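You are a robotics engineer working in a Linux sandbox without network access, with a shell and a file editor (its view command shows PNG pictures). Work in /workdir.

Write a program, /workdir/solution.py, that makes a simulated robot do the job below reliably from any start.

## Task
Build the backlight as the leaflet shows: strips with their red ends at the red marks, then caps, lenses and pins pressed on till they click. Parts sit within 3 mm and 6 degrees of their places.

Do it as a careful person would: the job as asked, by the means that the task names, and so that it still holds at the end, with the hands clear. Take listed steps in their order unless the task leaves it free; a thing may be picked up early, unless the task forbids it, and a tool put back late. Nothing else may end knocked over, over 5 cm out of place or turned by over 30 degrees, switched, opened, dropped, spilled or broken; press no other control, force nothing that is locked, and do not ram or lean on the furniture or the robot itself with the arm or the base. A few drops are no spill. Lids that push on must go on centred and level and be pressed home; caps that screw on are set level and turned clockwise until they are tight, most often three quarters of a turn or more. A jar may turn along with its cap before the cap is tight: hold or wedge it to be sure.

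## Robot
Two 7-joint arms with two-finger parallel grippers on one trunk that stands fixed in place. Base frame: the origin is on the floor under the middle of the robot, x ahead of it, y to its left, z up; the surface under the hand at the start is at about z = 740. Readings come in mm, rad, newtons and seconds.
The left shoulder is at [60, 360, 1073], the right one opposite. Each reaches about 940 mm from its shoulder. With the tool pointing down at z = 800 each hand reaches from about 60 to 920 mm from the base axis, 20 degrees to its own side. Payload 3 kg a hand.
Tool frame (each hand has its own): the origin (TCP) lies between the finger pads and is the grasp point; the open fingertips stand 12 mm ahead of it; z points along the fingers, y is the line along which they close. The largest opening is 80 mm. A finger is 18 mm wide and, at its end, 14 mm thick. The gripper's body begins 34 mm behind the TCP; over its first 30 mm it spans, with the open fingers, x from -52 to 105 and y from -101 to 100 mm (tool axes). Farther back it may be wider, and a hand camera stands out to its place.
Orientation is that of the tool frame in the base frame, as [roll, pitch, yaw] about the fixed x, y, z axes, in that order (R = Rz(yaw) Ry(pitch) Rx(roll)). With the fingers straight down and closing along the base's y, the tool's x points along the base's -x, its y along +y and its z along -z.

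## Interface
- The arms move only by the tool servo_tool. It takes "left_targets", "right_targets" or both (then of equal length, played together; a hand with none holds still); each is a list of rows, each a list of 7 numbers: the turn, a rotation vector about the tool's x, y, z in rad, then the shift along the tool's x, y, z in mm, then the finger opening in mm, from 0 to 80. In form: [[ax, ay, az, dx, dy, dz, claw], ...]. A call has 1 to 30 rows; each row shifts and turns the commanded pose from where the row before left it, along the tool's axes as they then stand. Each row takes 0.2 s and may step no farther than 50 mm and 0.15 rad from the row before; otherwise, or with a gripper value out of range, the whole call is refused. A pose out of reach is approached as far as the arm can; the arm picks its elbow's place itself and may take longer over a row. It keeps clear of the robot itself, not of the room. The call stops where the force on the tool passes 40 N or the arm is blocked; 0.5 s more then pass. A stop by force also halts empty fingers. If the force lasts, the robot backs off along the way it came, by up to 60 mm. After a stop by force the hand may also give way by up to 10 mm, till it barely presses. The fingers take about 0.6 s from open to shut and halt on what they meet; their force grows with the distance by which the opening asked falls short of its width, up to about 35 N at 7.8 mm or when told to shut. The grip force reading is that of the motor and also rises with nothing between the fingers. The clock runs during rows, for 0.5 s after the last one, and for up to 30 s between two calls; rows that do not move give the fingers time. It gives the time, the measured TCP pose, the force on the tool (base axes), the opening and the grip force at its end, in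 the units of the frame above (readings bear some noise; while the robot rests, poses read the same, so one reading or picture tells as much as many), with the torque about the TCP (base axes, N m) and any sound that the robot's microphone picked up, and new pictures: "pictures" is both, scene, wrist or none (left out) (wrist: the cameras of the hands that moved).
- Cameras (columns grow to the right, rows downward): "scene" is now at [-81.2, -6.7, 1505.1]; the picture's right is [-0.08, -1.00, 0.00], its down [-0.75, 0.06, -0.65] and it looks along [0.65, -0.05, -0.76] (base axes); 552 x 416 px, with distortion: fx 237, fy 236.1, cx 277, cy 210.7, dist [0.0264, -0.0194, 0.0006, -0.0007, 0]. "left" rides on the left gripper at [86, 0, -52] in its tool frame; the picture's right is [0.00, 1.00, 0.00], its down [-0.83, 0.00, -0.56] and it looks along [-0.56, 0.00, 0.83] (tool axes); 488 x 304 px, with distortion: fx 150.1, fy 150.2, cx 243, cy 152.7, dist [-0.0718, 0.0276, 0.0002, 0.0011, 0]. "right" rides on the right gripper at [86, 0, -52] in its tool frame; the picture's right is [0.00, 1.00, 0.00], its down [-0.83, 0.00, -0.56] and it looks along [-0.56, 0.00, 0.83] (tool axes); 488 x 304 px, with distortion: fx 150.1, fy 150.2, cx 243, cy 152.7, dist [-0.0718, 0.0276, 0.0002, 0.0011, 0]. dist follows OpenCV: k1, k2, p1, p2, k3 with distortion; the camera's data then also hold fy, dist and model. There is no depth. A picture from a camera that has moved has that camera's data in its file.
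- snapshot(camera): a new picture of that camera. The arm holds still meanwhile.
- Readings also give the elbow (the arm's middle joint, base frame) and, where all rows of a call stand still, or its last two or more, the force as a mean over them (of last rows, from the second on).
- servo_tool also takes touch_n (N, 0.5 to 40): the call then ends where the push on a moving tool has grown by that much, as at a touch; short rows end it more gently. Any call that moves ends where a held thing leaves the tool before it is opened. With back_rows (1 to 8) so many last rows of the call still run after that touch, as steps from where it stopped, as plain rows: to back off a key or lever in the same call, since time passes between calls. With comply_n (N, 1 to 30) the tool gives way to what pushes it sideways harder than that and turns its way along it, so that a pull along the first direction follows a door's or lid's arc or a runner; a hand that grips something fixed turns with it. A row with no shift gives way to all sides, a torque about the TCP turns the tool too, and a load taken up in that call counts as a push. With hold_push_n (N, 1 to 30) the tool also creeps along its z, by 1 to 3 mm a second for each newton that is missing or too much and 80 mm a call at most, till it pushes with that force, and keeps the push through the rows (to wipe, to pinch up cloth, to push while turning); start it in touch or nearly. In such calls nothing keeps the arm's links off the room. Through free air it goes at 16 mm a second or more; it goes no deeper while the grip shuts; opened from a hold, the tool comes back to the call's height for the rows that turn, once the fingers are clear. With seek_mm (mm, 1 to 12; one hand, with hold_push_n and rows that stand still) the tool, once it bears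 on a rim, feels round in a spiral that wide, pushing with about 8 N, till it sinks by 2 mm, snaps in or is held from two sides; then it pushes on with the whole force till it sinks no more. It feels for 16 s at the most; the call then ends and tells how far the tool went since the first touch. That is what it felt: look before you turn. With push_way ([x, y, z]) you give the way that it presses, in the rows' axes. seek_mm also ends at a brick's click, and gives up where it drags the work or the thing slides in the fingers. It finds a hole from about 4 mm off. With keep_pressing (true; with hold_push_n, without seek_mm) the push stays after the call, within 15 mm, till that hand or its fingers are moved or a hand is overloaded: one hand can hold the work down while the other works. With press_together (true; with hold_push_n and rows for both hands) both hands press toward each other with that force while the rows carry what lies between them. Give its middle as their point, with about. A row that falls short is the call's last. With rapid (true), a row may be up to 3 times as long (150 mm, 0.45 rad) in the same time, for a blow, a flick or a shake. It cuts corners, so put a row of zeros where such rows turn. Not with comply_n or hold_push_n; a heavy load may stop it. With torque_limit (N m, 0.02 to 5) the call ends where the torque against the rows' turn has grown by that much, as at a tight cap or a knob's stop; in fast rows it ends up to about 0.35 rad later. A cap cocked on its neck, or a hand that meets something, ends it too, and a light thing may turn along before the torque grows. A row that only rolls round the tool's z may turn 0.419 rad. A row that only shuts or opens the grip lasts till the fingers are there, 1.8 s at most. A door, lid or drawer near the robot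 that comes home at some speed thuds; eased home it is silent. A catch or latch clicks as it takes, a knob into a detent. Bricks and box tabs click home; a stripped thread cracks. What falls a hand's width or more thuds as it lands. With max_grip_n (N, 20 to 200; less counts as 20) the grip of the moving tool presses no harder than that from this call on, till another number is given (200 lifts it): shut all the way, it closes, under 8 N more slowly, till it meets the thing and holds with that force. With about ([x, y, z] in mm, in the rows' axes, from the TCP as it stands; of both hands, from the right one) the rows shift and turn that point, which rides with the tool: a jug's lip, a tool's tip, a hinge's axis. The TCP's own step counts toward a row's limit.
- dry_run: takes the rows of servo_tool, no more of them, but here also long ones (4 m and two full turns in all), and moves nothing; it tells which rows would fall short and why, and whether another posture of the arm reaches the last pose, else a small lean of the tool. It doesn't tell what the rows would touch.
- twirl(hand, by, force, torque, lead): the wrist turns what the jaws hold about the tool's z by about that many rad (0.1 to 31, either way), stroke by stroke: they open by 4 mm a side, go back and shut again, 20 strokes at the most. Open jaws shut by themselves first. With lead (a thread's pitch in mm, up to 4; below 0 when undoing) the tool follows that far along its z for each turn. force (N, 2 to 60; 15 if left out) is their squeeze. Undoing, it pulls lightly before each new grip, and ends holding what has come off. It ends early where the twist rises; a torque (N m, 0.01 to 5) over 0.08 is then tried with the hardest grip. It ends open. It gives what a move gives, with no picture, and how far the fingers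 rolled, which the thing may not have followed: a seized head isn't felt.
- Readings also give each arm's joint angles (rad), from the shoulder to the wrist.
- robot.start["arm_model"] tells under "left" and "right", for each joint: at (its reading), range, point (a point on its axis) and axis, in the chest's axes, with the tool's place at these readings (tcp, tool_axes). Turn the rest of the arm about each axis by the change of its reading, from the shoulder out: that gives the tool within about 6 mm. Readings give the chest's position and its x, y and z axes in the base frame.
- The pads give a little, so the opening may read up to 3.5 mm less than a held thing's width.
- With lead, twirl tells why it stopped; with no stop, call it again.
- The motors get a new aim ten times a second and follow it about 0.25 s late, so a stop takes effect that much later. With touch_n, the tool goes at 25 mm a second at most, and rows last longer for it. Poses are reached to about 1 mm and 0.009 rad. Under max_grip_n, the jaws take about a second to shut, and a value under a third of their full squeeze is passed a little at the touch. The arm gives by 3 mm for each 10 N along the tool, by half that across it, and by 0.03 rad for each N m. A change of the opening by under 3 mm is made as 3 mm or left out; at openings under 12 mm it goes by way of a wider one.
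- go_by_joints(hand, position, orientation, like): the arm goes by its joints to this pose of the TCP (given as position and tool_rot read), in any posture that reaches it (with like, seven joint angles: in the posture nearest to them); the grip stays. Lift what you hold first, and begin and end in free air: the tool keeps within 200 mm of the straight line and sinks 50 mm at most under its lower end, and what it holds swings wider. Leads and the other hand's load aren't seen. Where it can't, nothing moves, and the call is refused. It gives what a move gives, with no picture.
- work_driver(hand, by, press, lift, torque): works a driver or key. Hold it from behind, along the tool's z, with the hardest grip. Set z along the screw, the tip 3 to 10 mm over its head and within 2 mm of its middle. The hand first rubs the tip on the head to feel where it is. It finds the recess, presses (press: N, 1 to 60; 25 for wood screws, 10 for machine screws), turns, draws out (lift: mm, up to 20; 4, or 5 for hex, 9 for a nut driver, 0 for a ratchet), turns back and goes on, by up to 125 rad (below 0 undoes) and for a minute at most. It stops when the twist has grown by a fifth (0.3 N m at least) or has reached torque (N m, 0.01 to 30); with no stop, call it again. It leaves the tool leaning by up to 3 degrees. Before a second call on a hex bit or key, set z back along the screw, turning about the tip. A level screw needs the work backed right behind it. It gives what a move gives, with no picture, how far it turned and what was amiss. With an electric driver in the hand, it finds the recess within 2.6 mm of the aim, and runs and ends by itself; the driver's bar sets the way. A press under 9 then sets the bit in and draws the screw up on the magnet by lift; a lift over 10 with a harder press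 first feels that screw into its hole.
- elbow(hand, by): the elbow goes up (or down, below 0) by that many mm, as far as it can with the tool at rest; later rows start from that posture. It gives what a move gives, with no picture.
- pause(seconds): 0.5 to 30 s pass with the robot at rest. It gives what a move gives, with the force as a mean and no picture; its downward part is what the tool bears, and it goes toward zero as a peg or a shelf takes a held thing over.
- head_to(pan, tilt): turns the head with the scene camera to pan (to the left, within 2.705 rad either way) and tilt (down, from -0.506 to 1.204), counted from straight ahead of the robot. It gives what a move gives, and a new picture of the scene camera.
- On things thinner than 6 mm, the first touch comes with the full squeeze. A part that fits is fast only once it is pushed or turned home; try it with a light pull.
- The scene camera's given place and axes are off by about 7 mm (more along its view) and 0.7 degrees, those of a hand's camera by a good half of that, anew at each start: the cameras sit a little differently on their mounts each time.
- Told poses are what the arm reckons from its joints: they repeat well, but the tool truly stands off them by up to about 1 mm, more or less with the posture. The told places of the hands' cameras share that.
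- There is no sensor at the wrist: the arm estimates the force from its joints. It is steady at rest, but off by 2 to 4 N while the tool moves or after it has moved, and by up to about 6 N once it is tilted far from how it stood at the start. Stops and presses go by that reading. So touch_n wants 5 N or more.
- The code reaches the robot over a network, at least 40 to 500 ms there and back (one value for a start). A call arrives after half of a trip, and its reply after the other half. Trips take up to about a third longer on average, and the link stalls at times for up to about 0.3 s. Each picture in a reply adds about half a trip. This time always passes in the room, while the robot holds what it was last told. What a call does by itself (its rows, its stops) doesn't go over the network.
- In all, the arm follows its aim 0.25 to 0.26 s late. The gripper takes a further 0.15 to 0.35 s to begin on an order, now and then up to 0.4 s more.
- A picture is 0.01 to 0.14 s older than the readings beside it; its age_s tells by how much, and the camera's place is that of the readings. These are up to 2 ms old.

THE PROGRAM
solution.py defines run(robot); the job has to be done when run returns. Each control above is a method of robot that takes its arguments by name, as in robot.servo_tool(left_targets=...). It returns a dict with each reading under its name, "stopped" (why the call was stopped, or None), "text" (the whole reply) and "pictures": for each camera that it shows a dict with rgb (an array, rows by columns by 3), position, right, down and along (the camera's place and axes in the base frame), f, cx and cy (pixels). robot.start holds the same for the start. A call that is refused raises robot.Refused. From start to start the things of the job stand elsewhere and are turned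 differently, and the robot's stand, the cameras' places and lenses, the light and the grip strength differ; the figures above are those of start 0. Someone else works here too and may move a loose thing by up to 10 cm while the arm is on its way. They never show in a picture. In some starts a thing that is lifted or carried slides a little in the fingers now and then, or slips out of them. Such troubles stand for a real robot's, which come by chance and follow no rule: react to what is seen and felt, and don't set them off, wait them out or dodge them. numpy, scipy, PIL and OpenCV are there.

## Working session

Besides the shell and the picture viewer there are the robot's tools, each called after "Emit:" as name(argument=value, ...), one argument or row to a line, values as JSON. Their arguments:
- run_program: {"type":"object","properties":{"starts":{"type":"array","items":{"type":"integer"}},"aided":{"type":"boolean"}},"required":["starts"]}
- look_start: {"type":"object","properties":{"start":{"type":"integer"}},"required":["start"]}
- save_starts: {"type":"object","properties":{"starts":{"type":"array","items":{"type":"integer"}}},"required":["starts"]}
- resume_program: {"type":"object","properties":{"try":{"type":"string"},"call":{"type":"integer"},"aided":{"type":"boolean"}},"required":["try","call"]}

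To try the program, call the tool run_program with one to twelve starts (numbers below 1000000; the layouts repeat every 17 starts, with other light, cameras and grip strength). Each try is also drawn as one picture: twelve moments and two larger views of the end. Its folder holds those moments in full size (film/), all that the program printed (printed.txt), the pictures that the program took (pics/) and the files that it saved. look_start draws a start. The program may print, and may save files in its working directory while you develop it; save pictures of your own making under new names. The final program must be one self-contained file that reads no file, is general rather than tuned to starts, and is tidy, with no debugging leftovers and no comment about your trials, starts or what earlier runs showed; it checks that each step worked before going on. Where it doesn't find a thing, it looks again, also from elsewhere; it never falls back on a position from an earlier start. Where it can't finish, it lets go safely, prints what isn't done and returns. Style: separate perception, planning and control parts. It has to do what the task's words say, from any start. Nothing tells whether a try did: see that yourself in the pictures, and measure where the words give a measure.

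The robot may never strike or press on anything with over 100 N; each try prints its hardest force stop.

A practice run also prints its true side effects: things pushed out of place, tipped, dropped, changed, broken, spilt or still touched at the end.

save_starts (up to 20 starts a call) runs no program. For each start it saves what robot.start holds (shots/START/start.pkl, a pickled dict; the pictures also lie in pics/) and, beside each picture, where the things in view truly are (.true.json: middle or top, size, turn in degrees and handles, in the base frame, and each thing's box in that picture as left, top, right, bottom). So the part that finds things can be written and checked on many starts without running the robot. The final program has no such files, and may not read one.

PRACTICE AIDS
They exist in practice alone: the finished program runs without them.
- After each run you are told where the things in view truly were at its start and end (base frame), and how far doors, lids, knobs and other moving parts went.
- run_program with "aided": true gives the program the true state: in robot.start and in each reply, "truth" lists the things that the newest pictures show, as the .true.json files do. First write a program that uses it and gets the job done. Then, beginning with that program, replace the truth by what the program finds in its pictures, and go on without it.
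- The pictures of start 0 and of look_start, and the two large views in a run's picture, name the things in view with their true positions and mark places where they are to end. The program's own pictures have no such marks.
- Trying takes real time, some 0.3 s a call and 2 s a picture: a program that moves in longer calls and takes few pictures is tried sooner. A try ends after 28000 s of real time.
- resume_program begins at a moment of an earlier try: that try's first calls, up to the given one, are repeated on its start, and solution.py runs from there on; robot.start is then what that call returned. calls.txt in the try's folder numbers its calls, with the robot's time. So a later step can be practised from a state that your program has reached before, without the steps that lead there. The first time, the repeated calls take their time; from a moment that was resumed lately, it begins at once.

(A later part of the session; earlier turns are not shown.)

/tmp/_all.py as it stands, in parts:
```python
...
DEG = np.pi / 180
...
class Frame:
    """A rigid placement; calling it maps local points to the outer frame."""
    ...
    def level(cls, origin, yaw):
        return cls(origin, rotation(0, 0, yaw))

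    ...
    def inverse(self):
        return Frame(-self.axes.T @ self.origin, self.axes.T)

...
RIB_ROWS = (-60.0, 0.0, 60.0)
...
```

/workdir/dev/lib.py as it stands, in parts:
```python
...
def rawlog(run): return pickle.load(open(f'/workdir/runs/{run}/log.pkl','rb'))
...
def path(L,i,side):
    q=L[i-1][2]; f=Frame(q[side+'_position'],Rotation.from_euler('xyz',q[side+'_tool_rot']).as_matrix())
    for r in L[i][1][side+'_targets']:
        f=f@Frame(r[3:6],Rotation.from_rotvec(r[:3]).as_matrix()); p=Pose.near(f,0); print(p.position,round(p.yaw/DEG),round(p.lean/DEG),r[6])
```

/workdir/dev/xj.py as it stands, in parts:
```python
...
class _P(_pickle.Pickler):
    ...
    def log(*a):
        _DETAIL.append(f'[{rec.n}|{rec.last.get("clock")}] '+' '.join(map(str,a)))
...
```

```bash
cd /workdir; grep -n "LANDED\|chassis\|ADVANCE\|lower\|!!\|SEATED" runs/026_start110/detail.txt | awk -F'[][|]' '$2>=245' | cut -c1-150 | grep -v "ADVANCE" | head -90
```

```text
173:[245|580.4]   chassis (array([619. ,  18.7, 741.5]), 8.6)
174:[246|582.7]   lower left (697,31,768.3 y45 l0) over 0.4 xy [ 0.2 -0.1] yaw 0.3 F [1.  1.3 2.6]  
175:[246|582.7]   LANDED 0.4 [ 0.2 -0.1]
177:[251|589.2] SEATED 13
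186:[254|598.5]   lower left (765,268,766.5 y75 l0) over 0.1 xy [-0.6  0.3] yaw -0.08 F [-1.6  1.8  0.8]  CLICK
188:[256|603.9]   chassis (array([618.4,  18.5, 742. ]), 8.51)
189:[257|606.4]   lower left (628,-41,768.7 y0 l0) over 1.1 xy [ 1.6 -0.2] yaw 0.15 F [ 0.  -0.6  2.2] touch 
190:[259|609.6]   lower left (627,-41,768.7 y0 l0) over 1.0 xy [-0.  -0.3] yaw 0.09 F [-2.4  1.5  3.1]  
191:[259|609.6]   LANDED 1.0 [-1.  -0.1]
194:[272|625.8]   lower left (626,-42,775.2 y0 l0) over 1.0 xy [ 0.8 -0.1] yaw 0.0 F [0.8 2.3 2.4]  
197:[286|640.4] !! Trying again: the lens did not click.
228:[303|701.0]   lower left (717,307,766.3 y45 l0) over 0.7 xy [0.2 0.1] yaw 0.3 F [ 0.  -0.6 -0.1]  
230:[305|706.0]   chassis (array([618.4,  18.4, 742. ]), 8.55)
231:[306|708.5]   lower left (709,-29,769.3 y0 l0) over -0.3 xy [-0.2  0.2] yaw 0.03 F [-0.7 -0.2  0.4] touch 
232:[306|708.5]   LANDED -0.3 [-0.2  0.2]
234:[317|720.9] SEATED 14
238:[320|731.0]   lower left (689,399,754.3 y-30 l0) over -0.5 xy [ 0.4 -0.2] yaw 0.23 F [ 1.2  0.8 -0.5]  CLICK
240:[322|737.1]   chassis (array([616.3,  19.7, 741.6]), 8.51)
241:[323|740.0]   lower left (550,-52,767.8 y-120 l0) over 0.0 xy [0.1 0.2] yaw 0.1 F [2.1 1.5 2.1] touch 
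242:[323|740.0]   LANDED 0.0 [0.1 0.2]
245:[335|755.3]   lower left (550,-52,774.8 y-120 l0) over 0.5 xy [-0.4  0.1] yaw 0.0 F [-1.2  1.5  0.2]  
247:[341|762.1] SEATED 15
251:[346|775.4]   lower left (643,436,754.0 y-90 l0) over 0.3 xy [-0.2 -1.2] yaw -0.1 F [-2.1  0.8  1.9]  CLICK
253:[348|780.8]   chassis (array([616.1,  20. , 741.2]), 8.44)
254:[349|783.2]   lower left (536,7,768.0 y-135 l0) over 1.8 xy [ 0.6 -0.1] yaw 0.03 F [0.3 1.2 0.2] touch 
255:[349|783.2]   LANDED 1.8 [ 0.6 -0.1]
257:[355|790.5] SEATED 16
263:[358|800.2]   lower left (625,174,755.7 y-105 l0) over 0.4 xy [0.6 0.4] yaw 0.0 F [1.6 1.7 0.7]  CLICK
265:[362|809.7]   lower left (720,401,756.1 y-105 l0) over -0.2 xy [-0.1  0.7] yaw 0.29 F [-0.9  1.3  0.8]  CLICK
270:[367|822.4]   lower left (720,405,756.3 y-105 l35) over -0.4 xy [-0.1  0.8] yaw 0.12 F [ 1.5  0.  -1.7]  CLICK
271:[370|827.2] !! Trying again: the fingers did not find what was seen.
282:[388|887.9]   lower left (710,374,756.3 y-60 l35) over 0.0 xy [ 0.6 -0.2] yaw -0.04 F [-1.3  1.4 -1.4]  CLICK
284:[392|898.3]   lower left (723,429,755.7 y-75 l-50) over 0.2 xy [-0.2  0.6] yaw 0.09 F [-0.4  0.5  2.3]  CLICK
290:[398|914.1]   lower left (719,445,757.2 y-79 l35) over -0.1 xy [-0.  -0.2] yaw -0.03 F [ 0.3  0.7 -0.2]  CLICK
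292:[402|925.1]   lower left (721,436,756.1 y-75 l-35) over -0.8 xy [ 0.4 -0.4] yaw 0.16 F [-0.2  1.1  1.1]  CLICK
297:[407|936.7]   lower left (720,441,754.3 y-75 l0) over 0.2 xy [-0.3  0.5] yaw -0.09 F [-0.9  1.  -0.4]  CLICK
299:[409|942.9]   chassis (array([615.6,  19.8, 740.9]), 8.19)
300:[410|945.4]   lower left (528,68,767.8 y-180 l0) over 2.0 xy [ 0.7 -0.3] yaw -0.0 F [ 1.2  1.7 -0.9] touch 
301:[412|948.6]   lower left (528,68,767.8 y-180 l0) over 0.9 xy [ 0.1 -0.7] yaw -0.0 F [0.9 1.7 1.3] touch 
302:[412|948.6]   LANDED 0.9 [-0.4 -0.5]
304:[418|956.0] SEATED 17
306:[419|958.7]   chassis (array([614.1,  19.5, 741.4]), 8.49)
311:[422|969.7]   lower left (618,-39,767.4 y-165 l0) over 0.0 xy [-0.5  0.1] yaw -0.27 F [-1.4  1.1  1.1]  CLICK
315:[427|983.1]   lower left (400,-120,754.2 y-165 l0) over 0.6 xy [-0.4  0. ] yaw -0.1 F [ 0.   0.6 -1. ] touch CLICK
321:[435|1011.3]   lower left (400,-119,754.0 y0 l0) over 0.5 xy [-0.2 -0. ] yaw 0.21 F [-1.9  1.2  2.4]  CLICK
323:[437|1016.0]   chassis (array([614.6,  19.9, 741.8]), 8.59)
324:[438|1018.5]   lower left (626,-39,768.9 y-0 l0) over -0.2 xy [0.8 0.3] yaw -0.32 F [0.1 1.9 3. ] touch 
325:[440|1021.7]   lower left (625,-40,768.9 y-0 l0) over -0.4 xy [0.3 0.6] yaw 0.21 F [-0.4  3.2  2.9]  
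326:[440|1021.7]   LANDED -0.4 [-0.2  0.4]
328:[448|1031.2] SEATED 18
329:[449|1033.6]   chassis (array([613.2,  20.7, 741.3]), 8.3)
331:[450|1036.5]   chassis (array([613.5,  21.3, 741.7]), 8.26)
337:[459|1075.4]   lower right (459,201,755.2 y29 l0) over -0.6 xy [-0.1  0.1] yaw 0.08 F [-0.1  1.6  1.1]  CLICK
339:[463|1091.0]   lower right (400,160,754.5 y180 l0) over 0.3 xy [0.5 0.7] yaw 0.29 F [-0.6 -0.5  2.5]  CLICK
346:[474|1123.1]   lower left (406,163,756.6 y-178 l35) over 0.3 xy [0.2 0.3] yaw 0.05 F [-0.4  0.3 -0.7]  CLICK
349:[479|1137.0]   lower left (626,226,767.7 y-105 l-50) over -1.0 xy [0.9 0.4] yaw 0.07 F [-1.2  0.7  2.7]  
354:[484|1148.9]   lower left (627,234,766.6 y-105 l0) over 0.2 xy [0.2 0.1] yaw 0.23 F [-1.7  2.6 -0.4]  
356:[486|1153.5]   chassis (array([612.6,  21.3, 740.8]), 8.34)
357:[488|1157.6]   lower left (656,-3,765.4 y-90 l0) over 3.7 xy [ 0.4 -0.2] yaw 0.18 F [1.9 3.1 0. ] touch 
359:[496|1167.0] SEATED 19
366:[502|1188.4]   lower left (540,309,755.3 y-144 l0) over 0.5 xy [0.4 0.8] yaw 0.02 F [-1.9  2.4  0.9]  CLICK
370:[508|1202.5]   lower left (680,441,755.6 y-105 l0) over 0.1 xy [-0.4 -0.6] yaw -0.06 F [-0.6  0.6  1.4]  CLICK
378:[516|1224.7]   lower left (676,433,756.0 y-103 l-50) over 0.3 xy [0.  0.3] yaw 0.11 F [-1.   2.6  1. ]  CLICK
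381:[521|1238.2]   lower left (626,294,768.1 y-105 l40) over -1.0 xy [0.3 0.5] yaw 0.1 F [-1.9 -0.6 -2.1]  
388:[528|1254.2]   lower left (623,285,766.7 y-105 l0) over 0.3 xy [0.4 0.1] yaw 0.23 F [-0.1  1.4  0. ]  
390:[530|1258.9]   chassis (array([612.1,  22.3, 741.2]), 8.43)
391:[532|1262.5]   lower left (568,46,766.0 y-90 l0) over 6.8 xy [ 1.  -0.4] yaw 0.13 F [-0.9  2.4  1.3] touch 
395:[545|1279.3]   lower left (568,47,772.2 y-91 l0) over 3.1 xy [ 0.2 -1.5] yaw -0.0 F [-1.7  1.5  0.8] touch 
397:[553|1288.3] SEATED 20
399:[555|1291.8]   chassis (array([611.4,  22.7, 740.7]), 8.34)
401:[557|1297.3] !! The backlight is built.
```

```bash
cd /workdir; cat > /tmp/t.py <<'E'
import sys; sys.path.insert(0,'/workdir/dev')
from lib import *
L=rawlog('026_start110')
last=None
for i,(n,k,q) in enumerate(L):
    T=q.get('truth')
    if not T: continue
    ch=[t for t in T if 'chassis' in t['name']]
    st=[t for t in T if 'strip' in t['name']]
    if ch and st:
        c=Frame.level(ch[0]['centre'],ch[0]['yaw']*DEG)
        s=sorted([(c.inverse()(t['centre'])[:2].round(1).tolist()) for t in st if abs(c.inverse()(t['centre'])[:2]).max()<70],key=lambda p:p[1])
        print(i,ch[0]['centre'],ch[0]['yaw'],s)
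E
python3 /tmp/t.py | head -90
```

```text
0 [620.0, 20.0, 750.0] 8.0 []
1 [620.0, 20.0, 750.0] 8.0 []
2 [620.0, 20.0, 750.0] 8.0 []
3 [620.0, 20.0, 750.0] 8.0 []
4 [620.0, 20.0, 750.0] 8.0 []
5 [620.0, 20.0, 750.0] 8.0 []
6 [620.0, 20.0, 750.0] 8.0 []
7 [620.0, 20.0, 750.0] 8.0 []
8 [620.0, 20.0, 750.0] 8.0 []
9 [620.0, 20.0, 750.0] 8.0 []
10 [620.0, 20.0, 750.0] 8.0 []
11 [620.0, 20.0, 750.0] 8.0 []
12 [620.0, 20.0, 750.0] 8.0 []
13 [620.0, 20.0, 750.0] 8.0 []
14 [620.0, 20.0, 750.0] 8.0 []
15 [620.0, 20.0, 750.0] 8.0 []
16 [620.0, 20.0, 750.0] 8.0 []
17 [620.0, 20.0, 750.0] 8.0 []
18 [620.0, 20.0, 750.0] 8.0 []
19 [620.0, 20.0, 750.0] 8.0 []
20 [620.0, 20.0, 750.0] 8.0 []
21 [620.0, 20.0, 750.0] 8.0 []
22 [620.0, 20.0, 750.0] 8.0 []
23 [620.0, 20.0, 750.0] 8.0 []
24 [620.0, 20.0, 750.0] 8.0 []
25 [620.0, 20.0, 750.0] 8.0 []
26 [620.0, 20.0, 750.0] 8.0 []
27 [620.0, 20.0, 750.0] 8.0 []
28 [620.0, 20.0, 750.0] 8.0 []
29 [620.0, 20.0, 750.0] 8.0 [[0.3, 59.5]]
30 [620.0, 20.0, 750.0] 8.0 [[-0.8, 58.7]]
31 [620.0, 20.0, 750.0] 8.0 [[0.3, 59.5]]
32 [620.0, 20.0, 750.0] 8.0 [[0.3, 59.5]]
33 [620.0, 20.0, 750.0] 8.0 [[0.3, 59.5]]
34 [620.0, 20.0, 750.0] 8.0 [[0.3, 59.5]]
35 [620.0, 20.0, 750.0] 8.0 [[0.3, 59.5]]
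36 [620.0, 20.0, 750.0] 8.0 [[0.3, 59.5]]
37 [620.0, 20.0, 750.0] 8.0 [[0.3, 59.5]]
38 [620.0, 20.0, 750.0] 8.0 [[0.3, 59.5]]
39 [620.0, 20.0, 750.0] 8.0 [[0.3, 59.5]]
40 [620.0, 20.0, 750.0] 8.0 [[-1.8, 1.3], [0.3, 59.5]]
41 [620.0, 20.0, 750.0] 8.0 [[-1.0, 0.1], [0.3, 59.5]]
42 [620.0, 20.0, 750.0] 8.0 [[1.0, -0.1], [0.3, 59.5]]
43 [620.0, 20.0, 750.0] 8.0 [[1.0, -0.1], [0.3, 59.5]]
44 [620.0, 20.0, 750.0] 8.0 [[1.0, -0.1], [0.3, 59.5]]
45 [620.0, 20.0, 750.0] 8.0 [[1.0, -0.1], [0.3, 59.5]]
46 [620.0, 20.0, 750.0] 8.0 [[1.0, -0.1], [0.3, 59.5]]
47 [620.0, 20.0, 750.0] 8.0 [[1.0, -0.1], [0.3, 59.5]]
48 [620.0, 20.0, 750.0] 8.0 [[1.0, -0.1], [0.3, 59.5]]
49 [620.0, 20.0, 750.0] 8.0 [[1.0, -0.1], [0.3, 59.5]]
50 [620.0, 20.0, 750.0] 8.0 [[1.0, -0.1], [0.3, 59.5]]
51 [620.0, 20.0, 750.0] 8.0 [[0.6, -60.7], [1.0, -0.1], [0.3, 59.5]]
52 [620.0, 20.0, 750.0] 8.0 [[1.6, -60.8], [1.0, -0.1], [0.3, 59.5]]
53 [620.0, 20.0, 750.0] 8.0 [[1.7, -59.8], [1.0, -0.1], [0.3, 59.5]]
54 [621.0, 20.0, 750.0] 8.0 [[-0.4, -60.5], [0.0, 0.0], [-0.7, 59.7]]
55 [621.0, 20.0, 750.0] 8.0 [[0.6, -60.7], [0.0, 0.0], [-0.7, 59.7]]
56 [621.0, 20.0, 750.0] 8.0 [[0.6, -60.7], [0.0, 0.0], [-0.7, 59.7]]
57 [621.0, 20.0, 750.0] 8.0 [[0.6, -60.7], [0.0, 0.0], [-0.7, 59.7]]
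58 [621.0, 20.0, 750.0] 8.0 [[0.6, -60.7], [0.0, 0.0], [-0.7, 59.7]]
59 [621.0, 20.0, 750.0] 8.0 [[0.6, -60.7], [0.0, 0.0], [-0.7, 59.7]]
60 [621.0, 20.0, 750.0] 8.0 [[0.6, -60.7], [0.0, 0.0], [-0.7, 59.7]]
61 [621.0, 20.0, 750.0] 8.0 [[0.6, -60.7], [0.0, 0.0], [-0.7, 59.7]]
62 [621.0, 20.0, 750.0] 8.0 [[0.6, -60.7], [0.0, 0.0], [-0.7, 59.7]]
63 [621.0, 20.0, 750.0] 8.0 [[0.6, -60.7], [0.0, 0.0], [-0.7, 59.7]]
64 [621.0, 20.0, 750.0] 8.0 [[0.6, -60.7], [0.0, 0.0], [-0.7, 59.7]]
65 [621.0, 20.0, 750.0] 8.0 [[0.6, -60.7], [0.0, 0.0], [-0.7, 59.7]]
66 [621.0, 20.0, 750.0] 8.0 [[0.6, -60.7], [0.0, 0.0], [-0.7, 59.7]]
67 [621.0, 20.0, 750.0] 8.0 [[0.6, -60.7], [0.0, 0.0], [0.3, 59.5]]
68 [621.0, 19.0, 750.0] 8.0 [[0.7, -59.7], [0.0, 0.0], [0.4, 60.5]]
69 [621.0, 19.0, 750.0] 8.0 [[0.7, -59.7], [0.0, 0.0], [0.4, 60.5]]
70 [621.0, 19.0, 750.0] 8.0 [[0.7, -59.7], [1.0, -0.1], [0.4, 60.5]]
71 [621.0, 19.0, 750.0] 8.0 [[0.7, -59.7], [1.0, -0.1], [0.4, 60.5]]
72 [621.0, 19.0, 750.0] 8.0 [[0.7, -59.7], [1.0, -0.1], [0.4, 60.5]]
73 [621.0, 19.0, 750.0] 8.0 [[0.7, -59.7], [1.0, -0.1], [0.3, 59.5]]
74 [621.0, 19.0, 750.0] 8.0 [[0.7, -59.7], [1.0, -0.1], [0.3, 59.5]]
75 [621.0, 19.0, 750.0] 8.0 [[0.7, -59.7], [1.0, -0.1], [0.3, 59.5]]
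76 [621.0, 19.0, 750.0] 8.0 [[0.7, -59.7], [1.0, -0.1], [0.3, 59.5]]
77 [621.0, 19.0, 750.0] 8.0 [[0.7, -59.7], [1.0, -0.1], [0.3, 59.5]]
78 [621.0, 19.0, 750.0] 8.0 [[0.7, -59.7], [1.0, -0.1], [0.3, 59.5]]
79 [621.0, 19.0, 750.0] 8.0 [[0.7, -59.7], [1.0, -0.1], [0.3, 59.5]]
80 [621.0, 19.0, 750.0] 8.0 [[0.7, -59.7], [1.0, -0.1], [0.3, 59.5]]
81 [621.0, 19.0, 750.0] 8.0 [[0.7, -59.7], [1.0, -0.1], [0.3, 59.5]]
82 [621.0, 19.0, 750.0] 8.0 [[0.7, -59.7], [1.0, -0.1], [0.3, 59.5]]
83 [621.0, 19.0, 750.0] 8.0 [[0.7, -59.7], [1.0, -0.1], [0.3, 59.5]]
84 [621.0, 19.0, 750.0] 8.0 [[0.7, -59.7], [1.0, -0.1], [0.3, 59.5]]
85 [621.0, 19.0, 750.0] 8.0 [[0.7, -59.7], [1.0, -0.1], [0.3, 59.5]]
86 [621.0, 19.0, 750.0] 8.0 [[0.6, -60.7], [1.0, -0.1], [0.3, 59.5]]
87 [621.0, 19.0, 750.0] 8.0 [[0.6, -60.7], [1.0, -0.1], [0.3, 59.5]]
88 [621.0, 19.0, 750.0] 8.0 [[0.6, -60.7], [1.0, -0.1], [0.3, 59.5]]
89 [621.0, 19.0, 750.0] 8.0 [[0.6, -60.7], [1.0, -0.1], [0.3, 59.5]]Traceback (most recent call last):
  File "/tmp/t.py", line 13, in <module>
    print(i,ch[0]['centre'],ch[0]['yaw'],s)
    ~~~~~^^^^^^^^^^^^^^^^^^^^^^^^^^^^^^^^^^
BrokenPipeError: [Errno 32] Broken pipe
```

```bash
cd /workdir; cat > dev/stripdrift.py <<'E'
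import sys; sys.path.insert(0,'/workdir/dev')
from lib import *
import os
def trace(run):
    L=rawlog(run); out=[]
    for i,(n,k,q) in enumerate(L):
        T=q.get('truth')
        if not T: continue
        ch=[t for t in T if 'chassis' in t['name']]
        st=[t for t in T if 'strip' in t['name']]
        if ch and st:
            c=Frame.level(ch[0]['centre'],ch[0]['yaw']*DEG); row=np.full(3,np.nan)
            for t in st:
                p=c.inverse()(t['centre'])
                if abs(p[0])<10 and abs(t['centre'][2]-755)<1.5:
                    j=np.argmin(abs(p[1]-np.array(RIB_ROWS)))
                    if abs(p[1]-RIB_ROWS[j])<5: row[j]=p[0]
            out.append([i,*row])
    return np.array(out)
if len(sys.argv)>2 and sys.argv[2]=='full':
    t=trace(sys.argv[1]); last=None
    for r in t:
        if last is None or np.nanmax(abs(np.nan_to_num(r[1:])-np.nan_to_num(last[1:])))>0.5: print(r.round(1)); last=r
else:
    for run in sorted(os.listdir('/workdir/runs')):
        if run.startswith(tuple(sys.argv[1:])) and os.path.exists(f'/workdir/runs/{run}/log.pkl'):
            t=trace(run)
            if len(t)>50: print(run,np.nanmean(t[-40:,1:],0).round(1))
E
python3 dev/stripdrift.py 026_start110 full | awk 'NR>10' | tr '\n' ' '; echo; python3 dev/stripdrift.py 019 020 021 022 026 2>/dev/null
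```

```text
[159.    0.6   1.    0.3] [176.    1.7   1.1   0.4] [177.    0.7   0.1  -0.6] [201.    0.6   0.   -1.7] [214.    1.6   1.   -0.7] [216.    0.6   1.1   1.5] [232.    0.6   0.2   1.5] [257.    2.6   0.2   1.5] [306.    2.5   0.    0.5] [323.    3.5   0.   -0.7] [353.    3.5  -1.   -0.7] [410.    2.5   0.    0.5] [440.    2.5   0.   -0.7] [487.    3.5   0.   -0.7] [540.    3.5   0.    0.3] 
019_start54 [ 0.7 -0.   0.1]
019_start67 [ 0.2 -0.3 -0.2]
020_start52 [ 0.6 -0.7 -1.3]
020_start53 [ 0.9  0.  -0. ]
020_start55 [ 0.2 -0.  -0.2]
020_start57 [0.6 0.5 0.3]
020_start58 [ 0.3  0.  -0.8]
020_start59 [ 0.2  0.  -0.1]
020_start61 [-0.2  0.1  0.4]
020_start63 [0.1 0.6 0.2]
020_start64 [-0.5 -0.6  0.9]
020_start65 [ 1.3  0.4 -0.5]
020_start66 [-0.9  0.   0. ]
020_start68 [ 0.4  2.6 -0.6]
021_start70 [-0.6 -1.  -0.7]
021_start78 [-2.2  0.2 -0.2]
022_start71 [-0.5  0.1  0.2]
022_start72 [ 0.2 -0.7 -1. ]
022_start74 [-0.3  0.6  0.1]
022_start75 [-0.7 -0.  -0.2]
022_start76 [ 0.7 -0.  -0. ]
022_start77 [-1.1 -0.  -0.1]
022_start80 [-0.   0.1 -0.3]
022_start81 [ 0.1  0.  -0.1]
022_start82 [-0.4 -0.3  0.1]
022_start83 [ 0.4  0.2 -0.8]
022_start84 [-0.1 -0.2 -0.3]
022_start86 [-0.1  0.   0.2]
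026_start110 [ 3.5  0.  -0.3]
026_start131 [-1.9  0.   0.1]
026_start134 [ 0.6  1.  -0. ]
026_start139 [0.9 0.2 0.7]
026_start52 [ 0.4 -0.2  0.2]
026_start63 [0.6 0.  0.2]
026_start65 [ 0.6  0.  -0.5]
026_start71 [0.9 0.  0.1]
026_start77 [-0.1  0.   1.1]
026_start80 [0.5 0.  0.5]
026_start84 [-0.8  0.  -0.1]
026_start86 [ 0.4 -0.2 -0.2]
```

```bash
cd /workdir; cat src/b2_chassis.py; cat src/c3_planner.py
```

```text
# =============================================================================
# Perception: the large things
# =============================================================================

class Overview:
    """Several views merged into one plan of the workplace, at one height."""

    GRAIN = 4.0

    def __init__(self, views, height):
        self.points = grid(np.arange(200, 1100, self.GRAIN), np.arange(-800, 801, self.GRAIN), height)
        self.colours = [view.colours_at(view.project(self.points)) for view in views]
        self.weights = [view.sees(self.points) * unit(view.camera.origin - self.points)[..., 2] ** 4
                        for view in views]

    def votes(self, test):
        """From 1 where all views pass a colour test to -1 where none does; 0 where none sees."""
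        return (sum(weight * np.where(test(colours), 1, -1) for colours, weight in zip(self.colours, self.weights))
                / (sum(self.weights) + 0.01))

    def covered_by(self, frame, half, margin=0.0):
        return (abs(frame.inverse()(self.points)[..., :2]) < vec(*half) + margin).all(-1)

    def best_match(self, votes, pattern, size, yaws):
        """Where a pattern agrees best with the votes: the score, 2 at most, and its x, y and yaw.

        pattern(x, y) gives the regions that should and that should not have votes.
        """
        steps = np.arange(-(size // self.GRAIN), size // self.GRAIN + 1) * self.GRAIN
        best = (-np.inf,)
        for yaw in yaws:
            x, y, _ = np.moveaxis(grid(steps, steps) @ rotation(0, 0, yaw), -1, 0)
            inside, around = pattern(x, y)
            scores = cv2.filter2D(votes, -1, inside / inside.sum() - around / around.sum(),
                                  borderType=cv2.BORDER_CONSTANT)
            cell = np.unravel_index(scores.argmax(), scores.shape)
            best = max(best, (scores[cell], *self.points[cell][:2], yaw))
        return best

    def find_box(self, votes, half, table, least):
        def pattern(x, y):
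            beyond = np.maximum(abs(x) - half[0], abs(y) - half[1])
            return beyond < -2, (beyond > 3) & (beyond < 14)

        score, x, y, yaw = self.best_match(votes, pattern, np.hypot(*half) + 20, np.arange(0, 180, 3) * DEG)
        return Frame.level((x, y, table), yaw) if score > least else None


def slid(frame):
    """Placement for fit_outline: a frame that slides, rises and turns about its z."""
    return lambda values, _view=None: frame @ Frame.level(values[:3], values[3])


def nudged(frame):
    """Placement for fit_outline: a frame that moves freely."""
    return lambda values, _view=None: frame @ Frame.nudge(values)


def fit_level(views, outline_from, frame, spread, reaches):
    fit = fit_outline(views, outline_from, slid(frame), spread, reaches)
    return slid(frame)(fit.values), fit


def both_ways(frame):
    return [frame, frame @ Frame.level((0, 0, 0), np.pi)]


def balance_colours(views, table):
    """A first white balance, from the colour that fills most of the workplace."""
    points = grid(np.arange(350, 800, 10), np.arange(-600, 601, 10), table)
    colours = np.concatenate([view.colours(points) for view in views]) + 1
    greener = colours[colours[:, 0] < np.percentile(colours[:, 0] / colours[:, 1], 50) * colours[:, 1]]
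    views[0].optics.gain = views[0].optics.gain * TABLE_COLOUR / np.median(greener, axis=0)


def top_edges(half, height, mix):
    """Outline of a box's top, for fit_outline."""
    outline = Outline.rectangle((-half[0], half[0]), (-half[1], half[1]), height, mix, spacing=8, trim=6)
    return lambda _eye: outline


def box_contour(half, height, mix):
    return lambda eye: Outline.silhouette([slab(half, height)], eye, mix, spacing=3)


rim_outline = top_edges(CHASSIS_HALF, WALL_HEIGHT, NOT_GREEN)
holder_outline = box_contour(HOLDER_HALF, TRAY_HEIGHT, NOT_GREEN + DARK)


def over_the_wall(outline, eye):
    """Leaves out what the chassis' own walls hide."""
    shares = (WALL_HEIGHT - outline.points[:, 2:]) / (eye[2] - outline.points[:, 2:])
    crossing = outline.points + shares * (eye - outline.points)
    return outline.where((abs(crossing[:, :2]) < vec(*CHASSIS_HALF) - WALL_THICKNESS - 2).all(1))


def socket_outline(eye, x=0.0, y=0.0):
    body = np.vstack([ring(SOCKET_RADIUS, MARK_HEIGHT), ring(SOCKET_RADIUS, SOCKET_HEIGHT)]) + vec(x, y, 0)
    return Outline.join([Outline.silhouette([body], eye, DARK, spacing=2),
                         Outline.circle((x, y, SOCKET_HEIGHT), SOCKET_BORE, DARK, 12)])


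def chassis_outline(eye, bare_rows=RIB_ROWS):
    """The red marks, the sockets and the far edges of the ribs that are still bare."""
    pieces = [socket_outline(eye, x, y) for x, y in SOCKETS]
    for y in RIB_ROWS:
        mark = Outline.rectangle(MARK_SPAN, (y - MARK_HALF_WIDTH, y + MARK_HALF_WIDTH), MARK_HEIGHT, RED)
        lid = RIB_HEIGHT if y in bare_rows else LAID_STRIP_HEIGHT + PLUG_HEIGHT
        hidden_from = -STRIP_HALF[0] - 1 - max(0.0, eye[0] + STRIP_HALF[0]) * (lid - MARK_HEIGHT) / (eye[2] - lid)
        pieces.append(mark.where(mark.points[:, 0] < hidden_from))
    for y in bare_rows:
        for side in (-1, 1):
            edge = y + side * RIB_HALF_WIDTH
            if side * (edge - eye[1]) > 0:
                pieces.append(Outline.line((side * 110, edge, RIB_HEIGHT), (-side * 110, edge, RIB_HEIGHT),
                                           DARK, spacing=12))
    return over_the_wall(Outline.join(pieces), eye)


def find_chassis(views, table):
    """Searches the whole table for the chassis; returns its frame, or None."""
    overview = Overview(views, table + WALL_HEIGHT)
    frame = overview.find_box(overview.votes(is_neutral), CHASSIS_HALF, table, 1.0)
    if frame is None:
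        return None
    frame, _ = fit_level(views, rim_outline, frame, (10, 10, 0.01, 0.05), (6, 4, 3))
    marks = grid(np.arange(MARK_SPAN[0] - 4, MARK_SPAN[1] + 9, 2), np.add.outer(RIB_ROWS, (-6, 0, 6)).ravel(),
                 MARK_HEIGHT)
    redness = [sum((view.colours(way(marks)) @ RED > 30).sum() for view in views) for way in both_ways(frame)]
    return both_ways(frame)[int(np.argmax(redness))] if max(redness) > 2 * min(redness) + 5 else None


def darkest_spot(view, point, scope=7.0):
    """Looks for a hole of the holder near a point; returns how much darker than the top it is, and its middle."""
    steps = np.arange(-scope - 4, scope + 4.1, 0.5)
    points = point + grid(steps, steps)
    if not view.sees(point + ring(scope, 0, 8)).all():
        return 0.0, point
    light = cv2.GaussianBlur(view.colours_at(view.project(points)).mean(-1), (0, 0), 3)
    inner = np.s_[8:-8, 8:-8]
    cell = np.unravel_index(light[inner].argmin(), light[inner].shape)
    return 1 - light[inner][cell] / np.percentile(light, 30), points[inner][cell]


def find_hole(view, point):
    """The middle of the holder's hole near a point, or None."""
    darkness, spot = darkest_spot(view, point)
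    if darkness < 0.25:
        return None
    rim = Outline.circle((0, 0, 0), HOLDER_BORE, DARK)
    return fit_level([view], lambda _eye: rim, Frame(spot), (1, 1, 0.01, 0.001), (2, 2))[0].origin


def find_furniture(views, table):
    """Finds the chassis, the leaflet and what the parts are supplied on; returns their frames by name."""
    found = {"chassis": find_chassis(views, table)}
    low, trays = Overview(views, table), Overview(views, table + TRAY_HEIGHT)
    elsewhere = ~trays.covered_by(found["chassis"], CHASSIS_HALF, 4) if found["chassis"] else 1
    green, wood = trays.votes(is_table), trays.votes(is_wood)

    def lower_edge(x, y):
        along = abs(y) < LEAFLET_HALF_WIDTH
        beside = (abs(abs(y) - LEAFLET_HALF_WIDTH - 25) < 15) & (abs(x - 8) < 8)
        return along & (x > 3) & (x < 45), (along & (x < -4) & (x > -20)) | beside

    score, x, y, yaw = low.best_match(-low.votes(is_table) * elsewhere * (low.points[..., 0] > 700), lower_edge,
                                      LEAFLET_HALF_WIDTH + 50, np.arange(-44, 45, 2) * DEG)
    if score > 1.2:
        found["leaflet"] = Frame.level((x, y, table), yaw)
        elsewhere = elsewhere & ~trays.covered_by(found["leaflet"] @ Frame((200, 0, 0)), (200, LEAFLET_HALF_WIDTH), 20)
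    found["holder"] = trays.find_box(np.maximum(trays.votes(is_black), -green - 1) * elsewhere, HOLDER_HALF, table, 1.0)
    found["board"] = trays.find_box(wood * elsewhere, BOARD_HALF, table, 1.3)
    if found["board"]:
        elsewhere = elsewhere & ~trays.covered_by(found["board"], BOARD_HALF, 6)
    found["rack"] = trays.find_box(np.where(elsewhere, (wood - green) / 2, -1), RACK_HALF, table, 0.7)
    for name, outline_from in (("holder", holder_outline), ("board", top_edges(BOARD_HALF, TRAY_HEIGHT, PALE)),
                               ("rack", top_edges(RACK_HALF, RACK_PLATE, NOT_GREEN))):
        if found[name]:
            found[name], _ = fit_level(views, outline_from, found[name], (4, 4, 0.01, 0.04), (3, 2, 2))
    if found["holder"]:
        found["holder"] = max(both_ways(found["holder"]), key=lambda way: sum(
            darkest_spot(view, hole)[0] ** 2 for view in views for hole in way(HOLDER_HOLES)))
    return {name: frame for name, frame in found.items() if frame}


def calibrate(views, chassis):
    """Learns a camera's mount error and colour cast from its views of the bare chassis.

    Returns the chassis' frame as that arm sees it, or None if the views don't agree.
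    """
    optics = views[0].optics

    def place(values, view):
        return (view.camera @ Frame.nudge(values[4:]).inverse() @ view.told.inverse()
                @ slid(chassis)(values))

    spread = (8, 8, 0.05, 0.03, 5, 5, 5, 0.01, 0.01, 0.01)
    rough = fit_outline(views, rim_outline, place, spread, (22, 18, 14, 10, 6, 4, 3))
    fine = fit_outline(views, chassis_outline, place, spread, (4, 3, 2, 2, 2), rough.values)
    if rough.support < 0.7 or fine.support < 0.5:
        return None
    optics.mount, optics.calibrated = Frame.nudge(fine.values[4:]), True
    chassis = slid(chassis)(fine.values)
    floor = chassis(grid(range(-120, 121, 10), (-36, -24, 24, 36), FLOOR_HEIGHT))
    white = np.concatenate([view.colours(floor) for view in views])
    white = white[((white / optics.gain).max(1) < 250) & (white.min(1) > 120)]
    if len(white):
        optics.gain = optics.gain / np.median(white / white[:, 1:2], axis=0)
    return chassis


def strip_outline(_eye=None):
    x, y = STRIP_HALF
    return Outline.join(
        [Outline.line((-side * 130, -side * y, 0), (side * 130, -side * y, 0), ANY, 8) for side in (1, -1)]
        + [Outline.circle((x, 0, 0), HOLE_RADIUS, DARK, 8) for x in STRIP_HOLES]
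        + [Outline.circle((x, 0, DIODE_HEIGHT), DIODE_RADIUS, YELLOW, 12) for x in DIODES]
        + [Outline.rectangle(PLUG_SPAN, (-PLUG_HALF_WIDTH, PLUG_HALF_WIDTH), PLUG_HEIGHT, RED, 4)])


def fit_strip(views, frame, spread=(6, 6, 6, 0.05, 0.03, 0.03)):
    """Refines a strip's frame; returns None if no strip is there."""
    fit = fit_outline(views, strip_outline, nudged(frame), spread, (5, 3, 2, 2))
    return frame @ Frame.nudge(fit.values) if fit.support > 0.56 and fit.count > 25 else None


def find_diode(view, point):
    """The middle of the bare diode near a point, or None if it is covered."""
    steps = np.arange(-6, 6.1, 0.25)
    points = point + grid(steps, steps)
    colours = view.colours_at(view.project(points))
    yellow = colours @ YELLOW
    if (yellow / (colours @ BRIGHT + 20)).max() < 0.2:
        return None
    weights = (yellow - (np.median(yellow) + yellow.max()) / 2).clip(0)
    return np.tensordot(weights, points, 2) / weights.sum()


def find_strips(views, table):
    """Finds strips by a red plug with three yellow diodes in line."""
    yaws = np.arange(0, 360, 0.5) * DEG
    probes = np.array([[(x + dx, 0, DIODE_HEIGHT) for dx in (0, -9, 9)] for x in DIODES]) - PLUG
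    fan = np.stack([probes @ rotation(0, 0, yaw).T for yaw in yaws])
    plugs = [(view, ray) for view in views for ray, pixels in view.blobs(is_red, view.rays) if pixels > 5]
    strips = []
    for view, ray in sorted(plugs, key=lambda plug: plug[1][2]):
        guesses = np.array([view.at_height(ray, table + height + PLUG_HEIGHT) for height in range(2, 24, 3)])
        if any(apart(guess, strip(PLUG)) < 12 for guess in guesses for strip in strips):
            continue
        points = (guesses[:, None, None, None] + fan).reshape(-1, 3, 3)
        yellow = np.array([other.colours_at(other.project(points)) @ YELLOW for other in views])
        seen = np.array([other.sees(points[:, 0]) for other in views])
        contrast = (seen * (yellow[..., 0] - yellow[..., 1:].max(-1))).max(0).clip(0, 50)
        scores = contrast.reshape(len(guesses), len(yaws), len(DIODES)).sum(-1)
        index, turn = np.unravel_index(scores.argmax(), scores.shape)
        guess = Frame.level(guesses[index], yaws[turn]) @ Frame(-PLUG)
        # The two arms don't quite agree, so only one of them is asked.
        nearest = sorted((other for other in views if other.optics is view.optics),
                         key=lambda other: (other is not view, apart(other.camera.origin, guess.origin)))
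        strip = scores.max() > 45 and fit_strip(nearest[:3], guess)
        if strip and all(apart(strip.origin, other.origin) > 12 for other in strips):
            strips.append(strip)
    return strips


@dataclass
class Transfer:
    """How a thing is taken, how the tool will lean at the put, and whether that is at a seat.

    hold is the thing's frame in the tool's; spare is how much deeper than pick
    the fingers should go if they find room.
    """
    side: str
    pick: Pose
    hold: Frame
    width: float
    opening: float
    put_lean: float
    seating: bool = True
    spare: float = 0.0


class Planner:
    """Chooses poses and routes that the arms can reach and that touch nothing."""

    YAWS = np.arange(0, 360, 15) * DEG
    LEAN_RANGE = (-50 * DEG, 35 * DEG)
    LEAN_OVER_HOLDER = 41 * DEG
    TRAVEL_HEIGHT = 46.0
    DETOUR_COST = 5.0
    PARKING = vec(380, 520, 220)
    STATIONS = ((690, 420), (660, 120), (420, 120), (430, 420))

    def __init__(self, scene, arms, without=None):
        self.scene, self.arms, self.without = scene, arms, without
        self.relief = Relief(scene.table, scene.pieces(without))
        self._hole_costs = {}

    def _turn_cost(self, side, yaw):
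        pose = self.arms[side].pose
        return 0.2 * abs(yaw - pose.yaw) + (apart(pose.position, self.parking(side).position) < 20)

    def _pose(self, side, grip, target, yaw, lean):
        return Pose.placing(grip, target, self.arms[side].reach.wound(target, yaw), lean)

    def _effort(self, side, pose, opening, width=None):
        reach = self.arms[side].reach
        strain = reach.strain(pose)
        across = (-reach.mirror * pose.frame([(0, 0, 0), (0, 0, -250)])[:, 1]).max()
        trespass = max(0.0, across - 120) / 100 + max(0.0, across - 280) / 20
        return strain + trespass + crowding(self.relief, pose, opening, width) if np.isfinite(strain) else strain
< truncated lines 314-400 >
            across = abs(np.sin(turn)) < 0.5
            if across:
                for offset, spare in itertools.product((0, -18, 18, -45, 45, -64, 64, -100, 100, 125), (0, 1.5, 3)):
                    tool = Pose(vec(offset, 0, 7.5 + spare), turn, lean)
                    yield (abs(lean) * 7 + abs(offset) / 30 + spare ** 2 * (0.6 + abs(offset) / 60),
                           tool.frame.inverse(), 2 * STRIP_HALF[1], spare)
            for spare in (0, 2):
                tool = Pose.placing(FINGER_TIP * UP, vec(PLUG[0], 0, 1 + spare + FINGER_HALF_WIDTH * abs(np.sin(lean))),
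                                    turn, lean)
                yield (abs(lean) * 14 + 6 + spare, tool.frame.inverse(),
                       2 * PLUG_HALF_WIDTH if across else PLUG_SPAN[1] - PLUG_SPAN[0], spare)

    def strip_transfer(self, strip):
        """The best way to take a strip, by its edges or its plug, that is to be laid on a bare rib, or None."""
        def further_cost(choice):
            side, hold, width, opening, _ = choice
            effort = self._effort(side, self.laying(side, hold, strip), opening, width)
            return effort + self.rib(side, hold, width)[0] if np.isfinite(effort) else effort

        _, choice = cheapest([(cost + gap_cost, (side, hold, width, width + 2 * gap, spare))
                              for side in self.arms for cost, hold, width, spare in self._strip_grips()
                              for gap_cost, gap in ((0, 7), (2, 3.5))], further_cost)
        if choice is None:
            return None
        side, hold, width, opening, spare = choice
        pick = self.laying(side, hold, strip)
        return Transfer(side, pick, hold, width, opening, pick.lean, spare=spare)

    def laying(self, side, hold, place):
        """The pose that brings a strip, held like that, to a place, as nearly as a level closing line allows."""
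        tool = place @ hold.inverse()
        pose = Pose.near(tool, self.arms[side].reach.wound(tool.origin, bearing(tool.axes[:, 1]) - np.pi / 2))
        grip = hold.inverse()(FINGER_TIP * UP) * (1, 0, 0)
        return Pose.placing(hold(grip), place(grip), pose.yaw, pose.lean)

    def rib(self, side, hold, width):
        """The cost of the best bare rib for a strip held like that, and its seat with the tool's pose.

        Far ribs come first, so that no strip is carried over a laid one.
        """
        chassis, rack = self.scene.chassis, self.scene.furniture.get("rack", self.scene.chassis)
        face = grid(np.arange(-STRIP_HALF[0], STRIP_HALF[0], 3), (-STRIP_HALF[1] - 2, STRIP_HALF[1] + 2), 0)
        seats = sorted((seat for seat in self.scene.open_seats(None)
                        if self.relief.clears(chassis(seat.point + face.reshape(-1, 3)), 0, 1)),
                       key=lambda seat: -apart(chassis(seat.point), rack.origin))
        candidates = [(0.5 * rank, (seat, self.laying(side, hold, chassis @ Frame(seat.point))))
                      for rank, seat in enumerate(seats)]
        return cheapest(candidates, lambda pair: 1.5 * self._effort(side, pair[1], width + 6, width))

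    # Caps, lenses and pins

    def part_transfer(self, part):
        """The best way to bring a part to a seat, or else one step nearer to that, or None.

        What lies in the chassis is hard to make out, so it is not seated straight away.
        """
        doubtful = part.upright and self.scene.over_chassis(part.centre)
        cost, transfer = (np.inf, None) if doubtful else self._transfer(part, True)
        if cost > self.DETOUR_COST:
            detour_cost, detour = self._transfer(part, False)
            if detour:
                detour_cost += self.place(detour.side, part, detour.hold, detour.put_lean)[0]
            if detour_cost + self.DETOUR_COST < cost:
                return detour
        return transfer

    def _handlings(self, part, advance):
        """The cost, yaw, pick lean and put lean of each way of handling a part.

        To advance is to seat an upright part, to stand up a lying one and to
        lay down an inverted one; else the part is only moved to a better place.
        """
        level = part.upright or part.inverted
        if part.upright or not advance:
            for yaw, lean in itertools.product(self.YAWS, (0, -10, 10, -20, 20, -30, 30)):
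                skew = 0.0 if level else 3 * abs(np.sin(2 * yaw)) + 2 * abs(np.sin(yaw))
                yield abs(lean) / 8 + skew, yaw + part.yaw * (not level), lean * DEG, lean * DEG
            return
        turns = (itertools.product(self.YAWS, (np.pi / 2, -np.pi / 2)) if level
                 else [(part.yaw, part.tilt), (part.yaw + np.pi, -part.tilt)])
        low, high = self.LEAN_RANGE
        for (yaw, turn), lean in itertools.product(turns, np.linspace(low, high, 18)):
            put_lean = np.clip(lean + turn, low, self.LEAN_OVER_HOLDER if part.kind is PIN else high)
            short = abs(lean + turn - put_lean) / DEG
            if short < (6 if part.kind is PIN else 11):
                yield short / 4 + abs(lean + put_lean) / (30 * DEG), yaw, lean, put_lean

    @staticmethod
    def _grips(part, yaw, lean, put_lean, seating):
        """The cost of some points of the tool at which a part's centre may be held, each with the width gripped."""
        turn = Frame(axes=Pose(np.zeros(3), yaw, lean).frame.axes.T @ part.frame.axes)
        hoops = turn(part.kind.hoops)
        put = Part.at(part.kind, Pose(np.zeros(3), 0, put_lean).frame @ turn)
        grips = []
        for x in (0, -1.5, 1.5, -3, 3, -5, 5, -7, 7):
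            points = hoops[abs(hoops[:, 0] + x) < FINGER_HALF_WIDTH + 1]
            low, high = points[:, 1].min(), points[:, 1].max()
            contacts = [points[abs(points[:, 1] - extreme) < 0.13] for extreme in (low, high)]
            column = []
            for z in np.arange(6, 15, 0.5):
                grip = vec(x, -(low + high) / 2, z)
                bite = min(pad_margin(grip + contact).max() for contact in contacts)
                room = part.clearance + tip_height(grip, lean)
                drop = max(0.0, 0.5 - put.clearance - tip_height(grip, put_lean))
                if bite > 1.8 and room > (1.3 if seating else 0.45) and drop < 5:
                    cost = (0.6 * max(0, 5 + 1.5 * seating - bite) + max(0, 3.5 - bite) + 0.03 * x * x
                            + 0.1 * abs(room - 3) + 0.6 * max(0, 1.5 - room) + 0.4 * drop + max(0, drop - 3.8))
                    column.append((cost, grip, round(high - low)))
            grips += [min(column, key=lambda entry: entry[0]), column[-1]] if column else []
        return grips

    def _transfer(self, part, advance):
        seating = advance and part.upright
        level = part.upright or part.inverted
        grips = functools.lru_cache(None)(lambda *angles: self._grips(part, *angles, seating))
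        seat_cost = functools.lru_cache(None)(lambda side, lean, *grip: self.seat(side, part.kind, vec(*grip), lean)[0])
        candidates = []
        for side, (cost, yaw, lean, put_lean) in itertools.product(self.arms, self._handlings(part, advance)):
            rough = self._pose(side, vec(0, 0, 10), part.centre, yaw, lean)
            if np.isfinite(self.arms[side].reach.strain(rough, 1)):
                if advance and part.kind is PIN and not seating:
                    cost += self._hole_cost(side, put_lean)
                candidates += [(cost + grip_cost + gap_cost + self._turn_cost(side, rough.yaw),
                                (side, yaw, lean, put_lean, grip, width, width + 2 * gap))
                               for grip_cost, grip, width in grips(0.0 if level else yaw, lean, put_lean)
                               for gap_cost, gap in ((0, 6), (1, 4), (3, 2.5))]

        def further_cost(choice):
            side, yaw, lean, put_lean, grip, width, opening = choice
            effort = self._effort(side, self._pose(side, grip, part.centre, yaw, lean), opening, width)
            return effort + seat_cost(side, put_lean, *grip) if seating and np.isfinite(effort) else effort

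        cost, choice = cheapest(candidates, further_cost)
        if choice is None:
            return cost, None
        side, yaw, lean, put_lean, grip, width, opening = choice
        pick = self._pose(side, grip, part.centre, yaw, lean)
        return cost, Transfer(side, pick, pick.frame.inverse() @ part.frame, width, opening, put_lean, seating)

    def drag(self, part):
        """How shut fingertips, set on top of a part, can draw it into the open: the side and both poses, or None."""
        floor, top = part.centre[2] - part.clearance, part.centre + part.clearance * UP
        grip, hoops = (FINGER_TIP + 1 - part.clearance) * UP, part.frame(part.kind.hoops)
        yaws = self.scene.chassis.yaw + self.YAWS
        openings = [round(np.ptp(hoops @ heading(yaw + np.pi / 2))) + 14 for yaw in yaws[:12]]
        shifts = []
        for direction, length in itertools.product(yaws, (10, 18, 28, 40)):
            path = part.centre + np.arange(4, length + 1, 2)[:, None] * heading(direction)
            if self.relief.under(path, round(part.kind.radius - 2)).max() < floor + 2.5:
                room = min(crowding(self.relief, Pose.placing(grip, path[-1], yaw), opening)
                           for yaw, opening in zip(yaws, openings))
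                shifts.append((min(room + length / 15, 12 - length / 15), path[-1] - part.centre))
        touches = [(np.hypot(x, y) / 6, side, self._pose(side, vec(x, y, FINGER_TIP), top, yaw, 0.0))
                   for side in self.arms for yaw in yaws for x in (0, -5, 5, -9, 9) for y in (0, -9, 9, -14, 14)]
        touches = [(cost + self._effort(side, pose, 0), side, pose) for cost, side, pose in touches]
        candidates = [(cost + shift_cost, (side, pose, pose.moved(shift)))
                      for cost, side, pose in touches for shift_cost, shift in shifts]
        return cheapest(candidates, lambda choice: max(self._effort(choice[0], step, 0)
                                                       for step in choice[1].steps_to(choice[2], 6, 1)))[1]

    def _effort_over(self, side, place, yaw, lean):
        """A rough measure for handling a part at a place."""
        return self._effort(side, self._pose(side, FINGER_TIP * UP, place + 8 * UP, yaw, lean), 30)

    def _hole_cost(self, side, lean):
        if (side, lean) not in self._hole_costs:
            efforts = [self._effort_over(side, hole, yaw, lean)
                       for hole in self.scene.free_holes() for yaw in self.YAWS]
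            self._hole_costs[side, lean] = min(efforts, default=np.inf)
        return self._hole_costs[side, lean]

    def seat(self, side, kind, grip, lean, seats=None):
        """The cost of the best open seat for a part held like that, and that seat with the tool's pose."""
        chassis = self.scene.chassis
        seats = seats or [seat for seat in self.scene.open_seats(kind)
                          if self.scene.is_free(chassis(seat.point), kind, self.without)]
        candidates = []
        for seat, yaw in itertools.product(seats, self.YAWS):
            pose = self._pose(side, grip, chassis(seat.point), yaw, lean)
            poor_view = (abs(chassis.inverse()(pose.frame(CAMERA))[:2]) - (90, 50)).clip(0).sum() / 60
            candidates.append((poor_view + self._turn_cost(side, pose.yaw), (seat, pose)))
        return cheapest(candidates, lambda pair: 1.5 * self._effort(side, pair[1], round(2 * kind.radius + 8)))

    def over_seat(self, side, seat):
        """A pose with the fingertips on top of a seat's part, or None."""
        choices = [self.seat(side, seat.kind, (FINGER_TIP + seat.kind.half_height) * UP, lean * DEG, [seat])[1]
                   for lean in (0, 15, -15)]
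        return next((choice[1] for choice in choices if choice), None)

    def pressing(self, side, top):
        """A pose, turned like the arm's and as upright as may be, with the fingertips' lowest edge on a point."""
        def leaning(lean):
            edge = vec(np.clip(lean / (5 * DEG), -1, 1) * (FINGER_HALF_WIDTH - 1), 0, FINGER_TIP)
            return Pose.placing(edge, top, arm.pose.yaw, lean)

        arm = self.arms[side]
        return min((leaning(share * arm.pose.lean) for share in (1, 0.5, 0)),
                   key=lambda pose: arm.reach.strain(pose.raised(15)) + abs(pose.lean) / (5 * DEG))

    def place(self, side, part, hold, lean):
        """The cost of the place from which a part is best taken on, and that place with the tool's pose.

        An upright pin goes into a hole of the holder, all else onto the table.
        """
        put = Part.at(part.kind, Pose(np.zeros(3), 0, lean).frame @ hold)
        height = max(put.clearance, 0.5 - tip_height(hold.origin, lean))
        places = ([(0.0, hole) for hole in self.scene.free_holes()] if part.kind is PIN and put.upright
                  else self.bench(part.centre))
        low, high = self.LEAN_RANGE

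        @functools.lru_cache(None)
        def onward_cost(taker, next_lean):
            if put.upright:
                cramped = 15 + apart(self.arms[taker].reach.shoulder, self.scene.chassis.origin) / 100
                return min(cramped, *(self.seat(taker, part.kind, z * UP, next_lean)[0] + z - 10 for z in (10, 12)))
            return self._hole_cost(taker, self.LEAN_OVER_HOLDER if next_lean < 0 else low) if part.kind is PIN else 0.0

        @functools.lru_cache(None)
        def next_cost(index, top_toward):
            if put.upright:
                ways = itertools.product(self.YAWS[::3], vec(0, -10, 20, -20) * DEG)
            elif put.inverted:
                ways = itertools.product(self.YAWS[::3], (low, high))
            else:
                ways = [(top_toward, low), (top_toward + np.pi, high)]
            return min(onward_cost(taker, way[1]) + self._effort_over(taker, places[index][1], *way)
                       + 2 * (taker != side) for way in ways for taker in self.arms)

        def pose_at(index, yaw):
            pose = self._pose(side, hold.origin, places[index][1] + height * UP, yaw, lean)
            if part.kind is PIN and put.upright:
                return pose.moved((places[index][1] - (pose.frame @ hold)(PEG_TIP)) * (1, 1, 0))
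            return pose

        def further_cost(choice):
            index, yaw = choice
            effort = self._effort(side, pose_at(index, yaw), 32)
            top_toward = 0.0 if put.upright or put.inverted else yaw + put.yaw
            return effort + next_cost(index, top_toward) if np.isfinite(effort) else effort

        candidates = [(cost + 0.5 * self._turn_cost(side, self.arms[side].reach.wound(place, yaw)), (index, yaw))
                      for index, (cost, place) in enumerate(places) for yaw in self.YAWS]
        cost, choice = cheapest(candidates, further_cost)
        return cost, choice and (places[choice[0]][1], pose_at(*choice))
```

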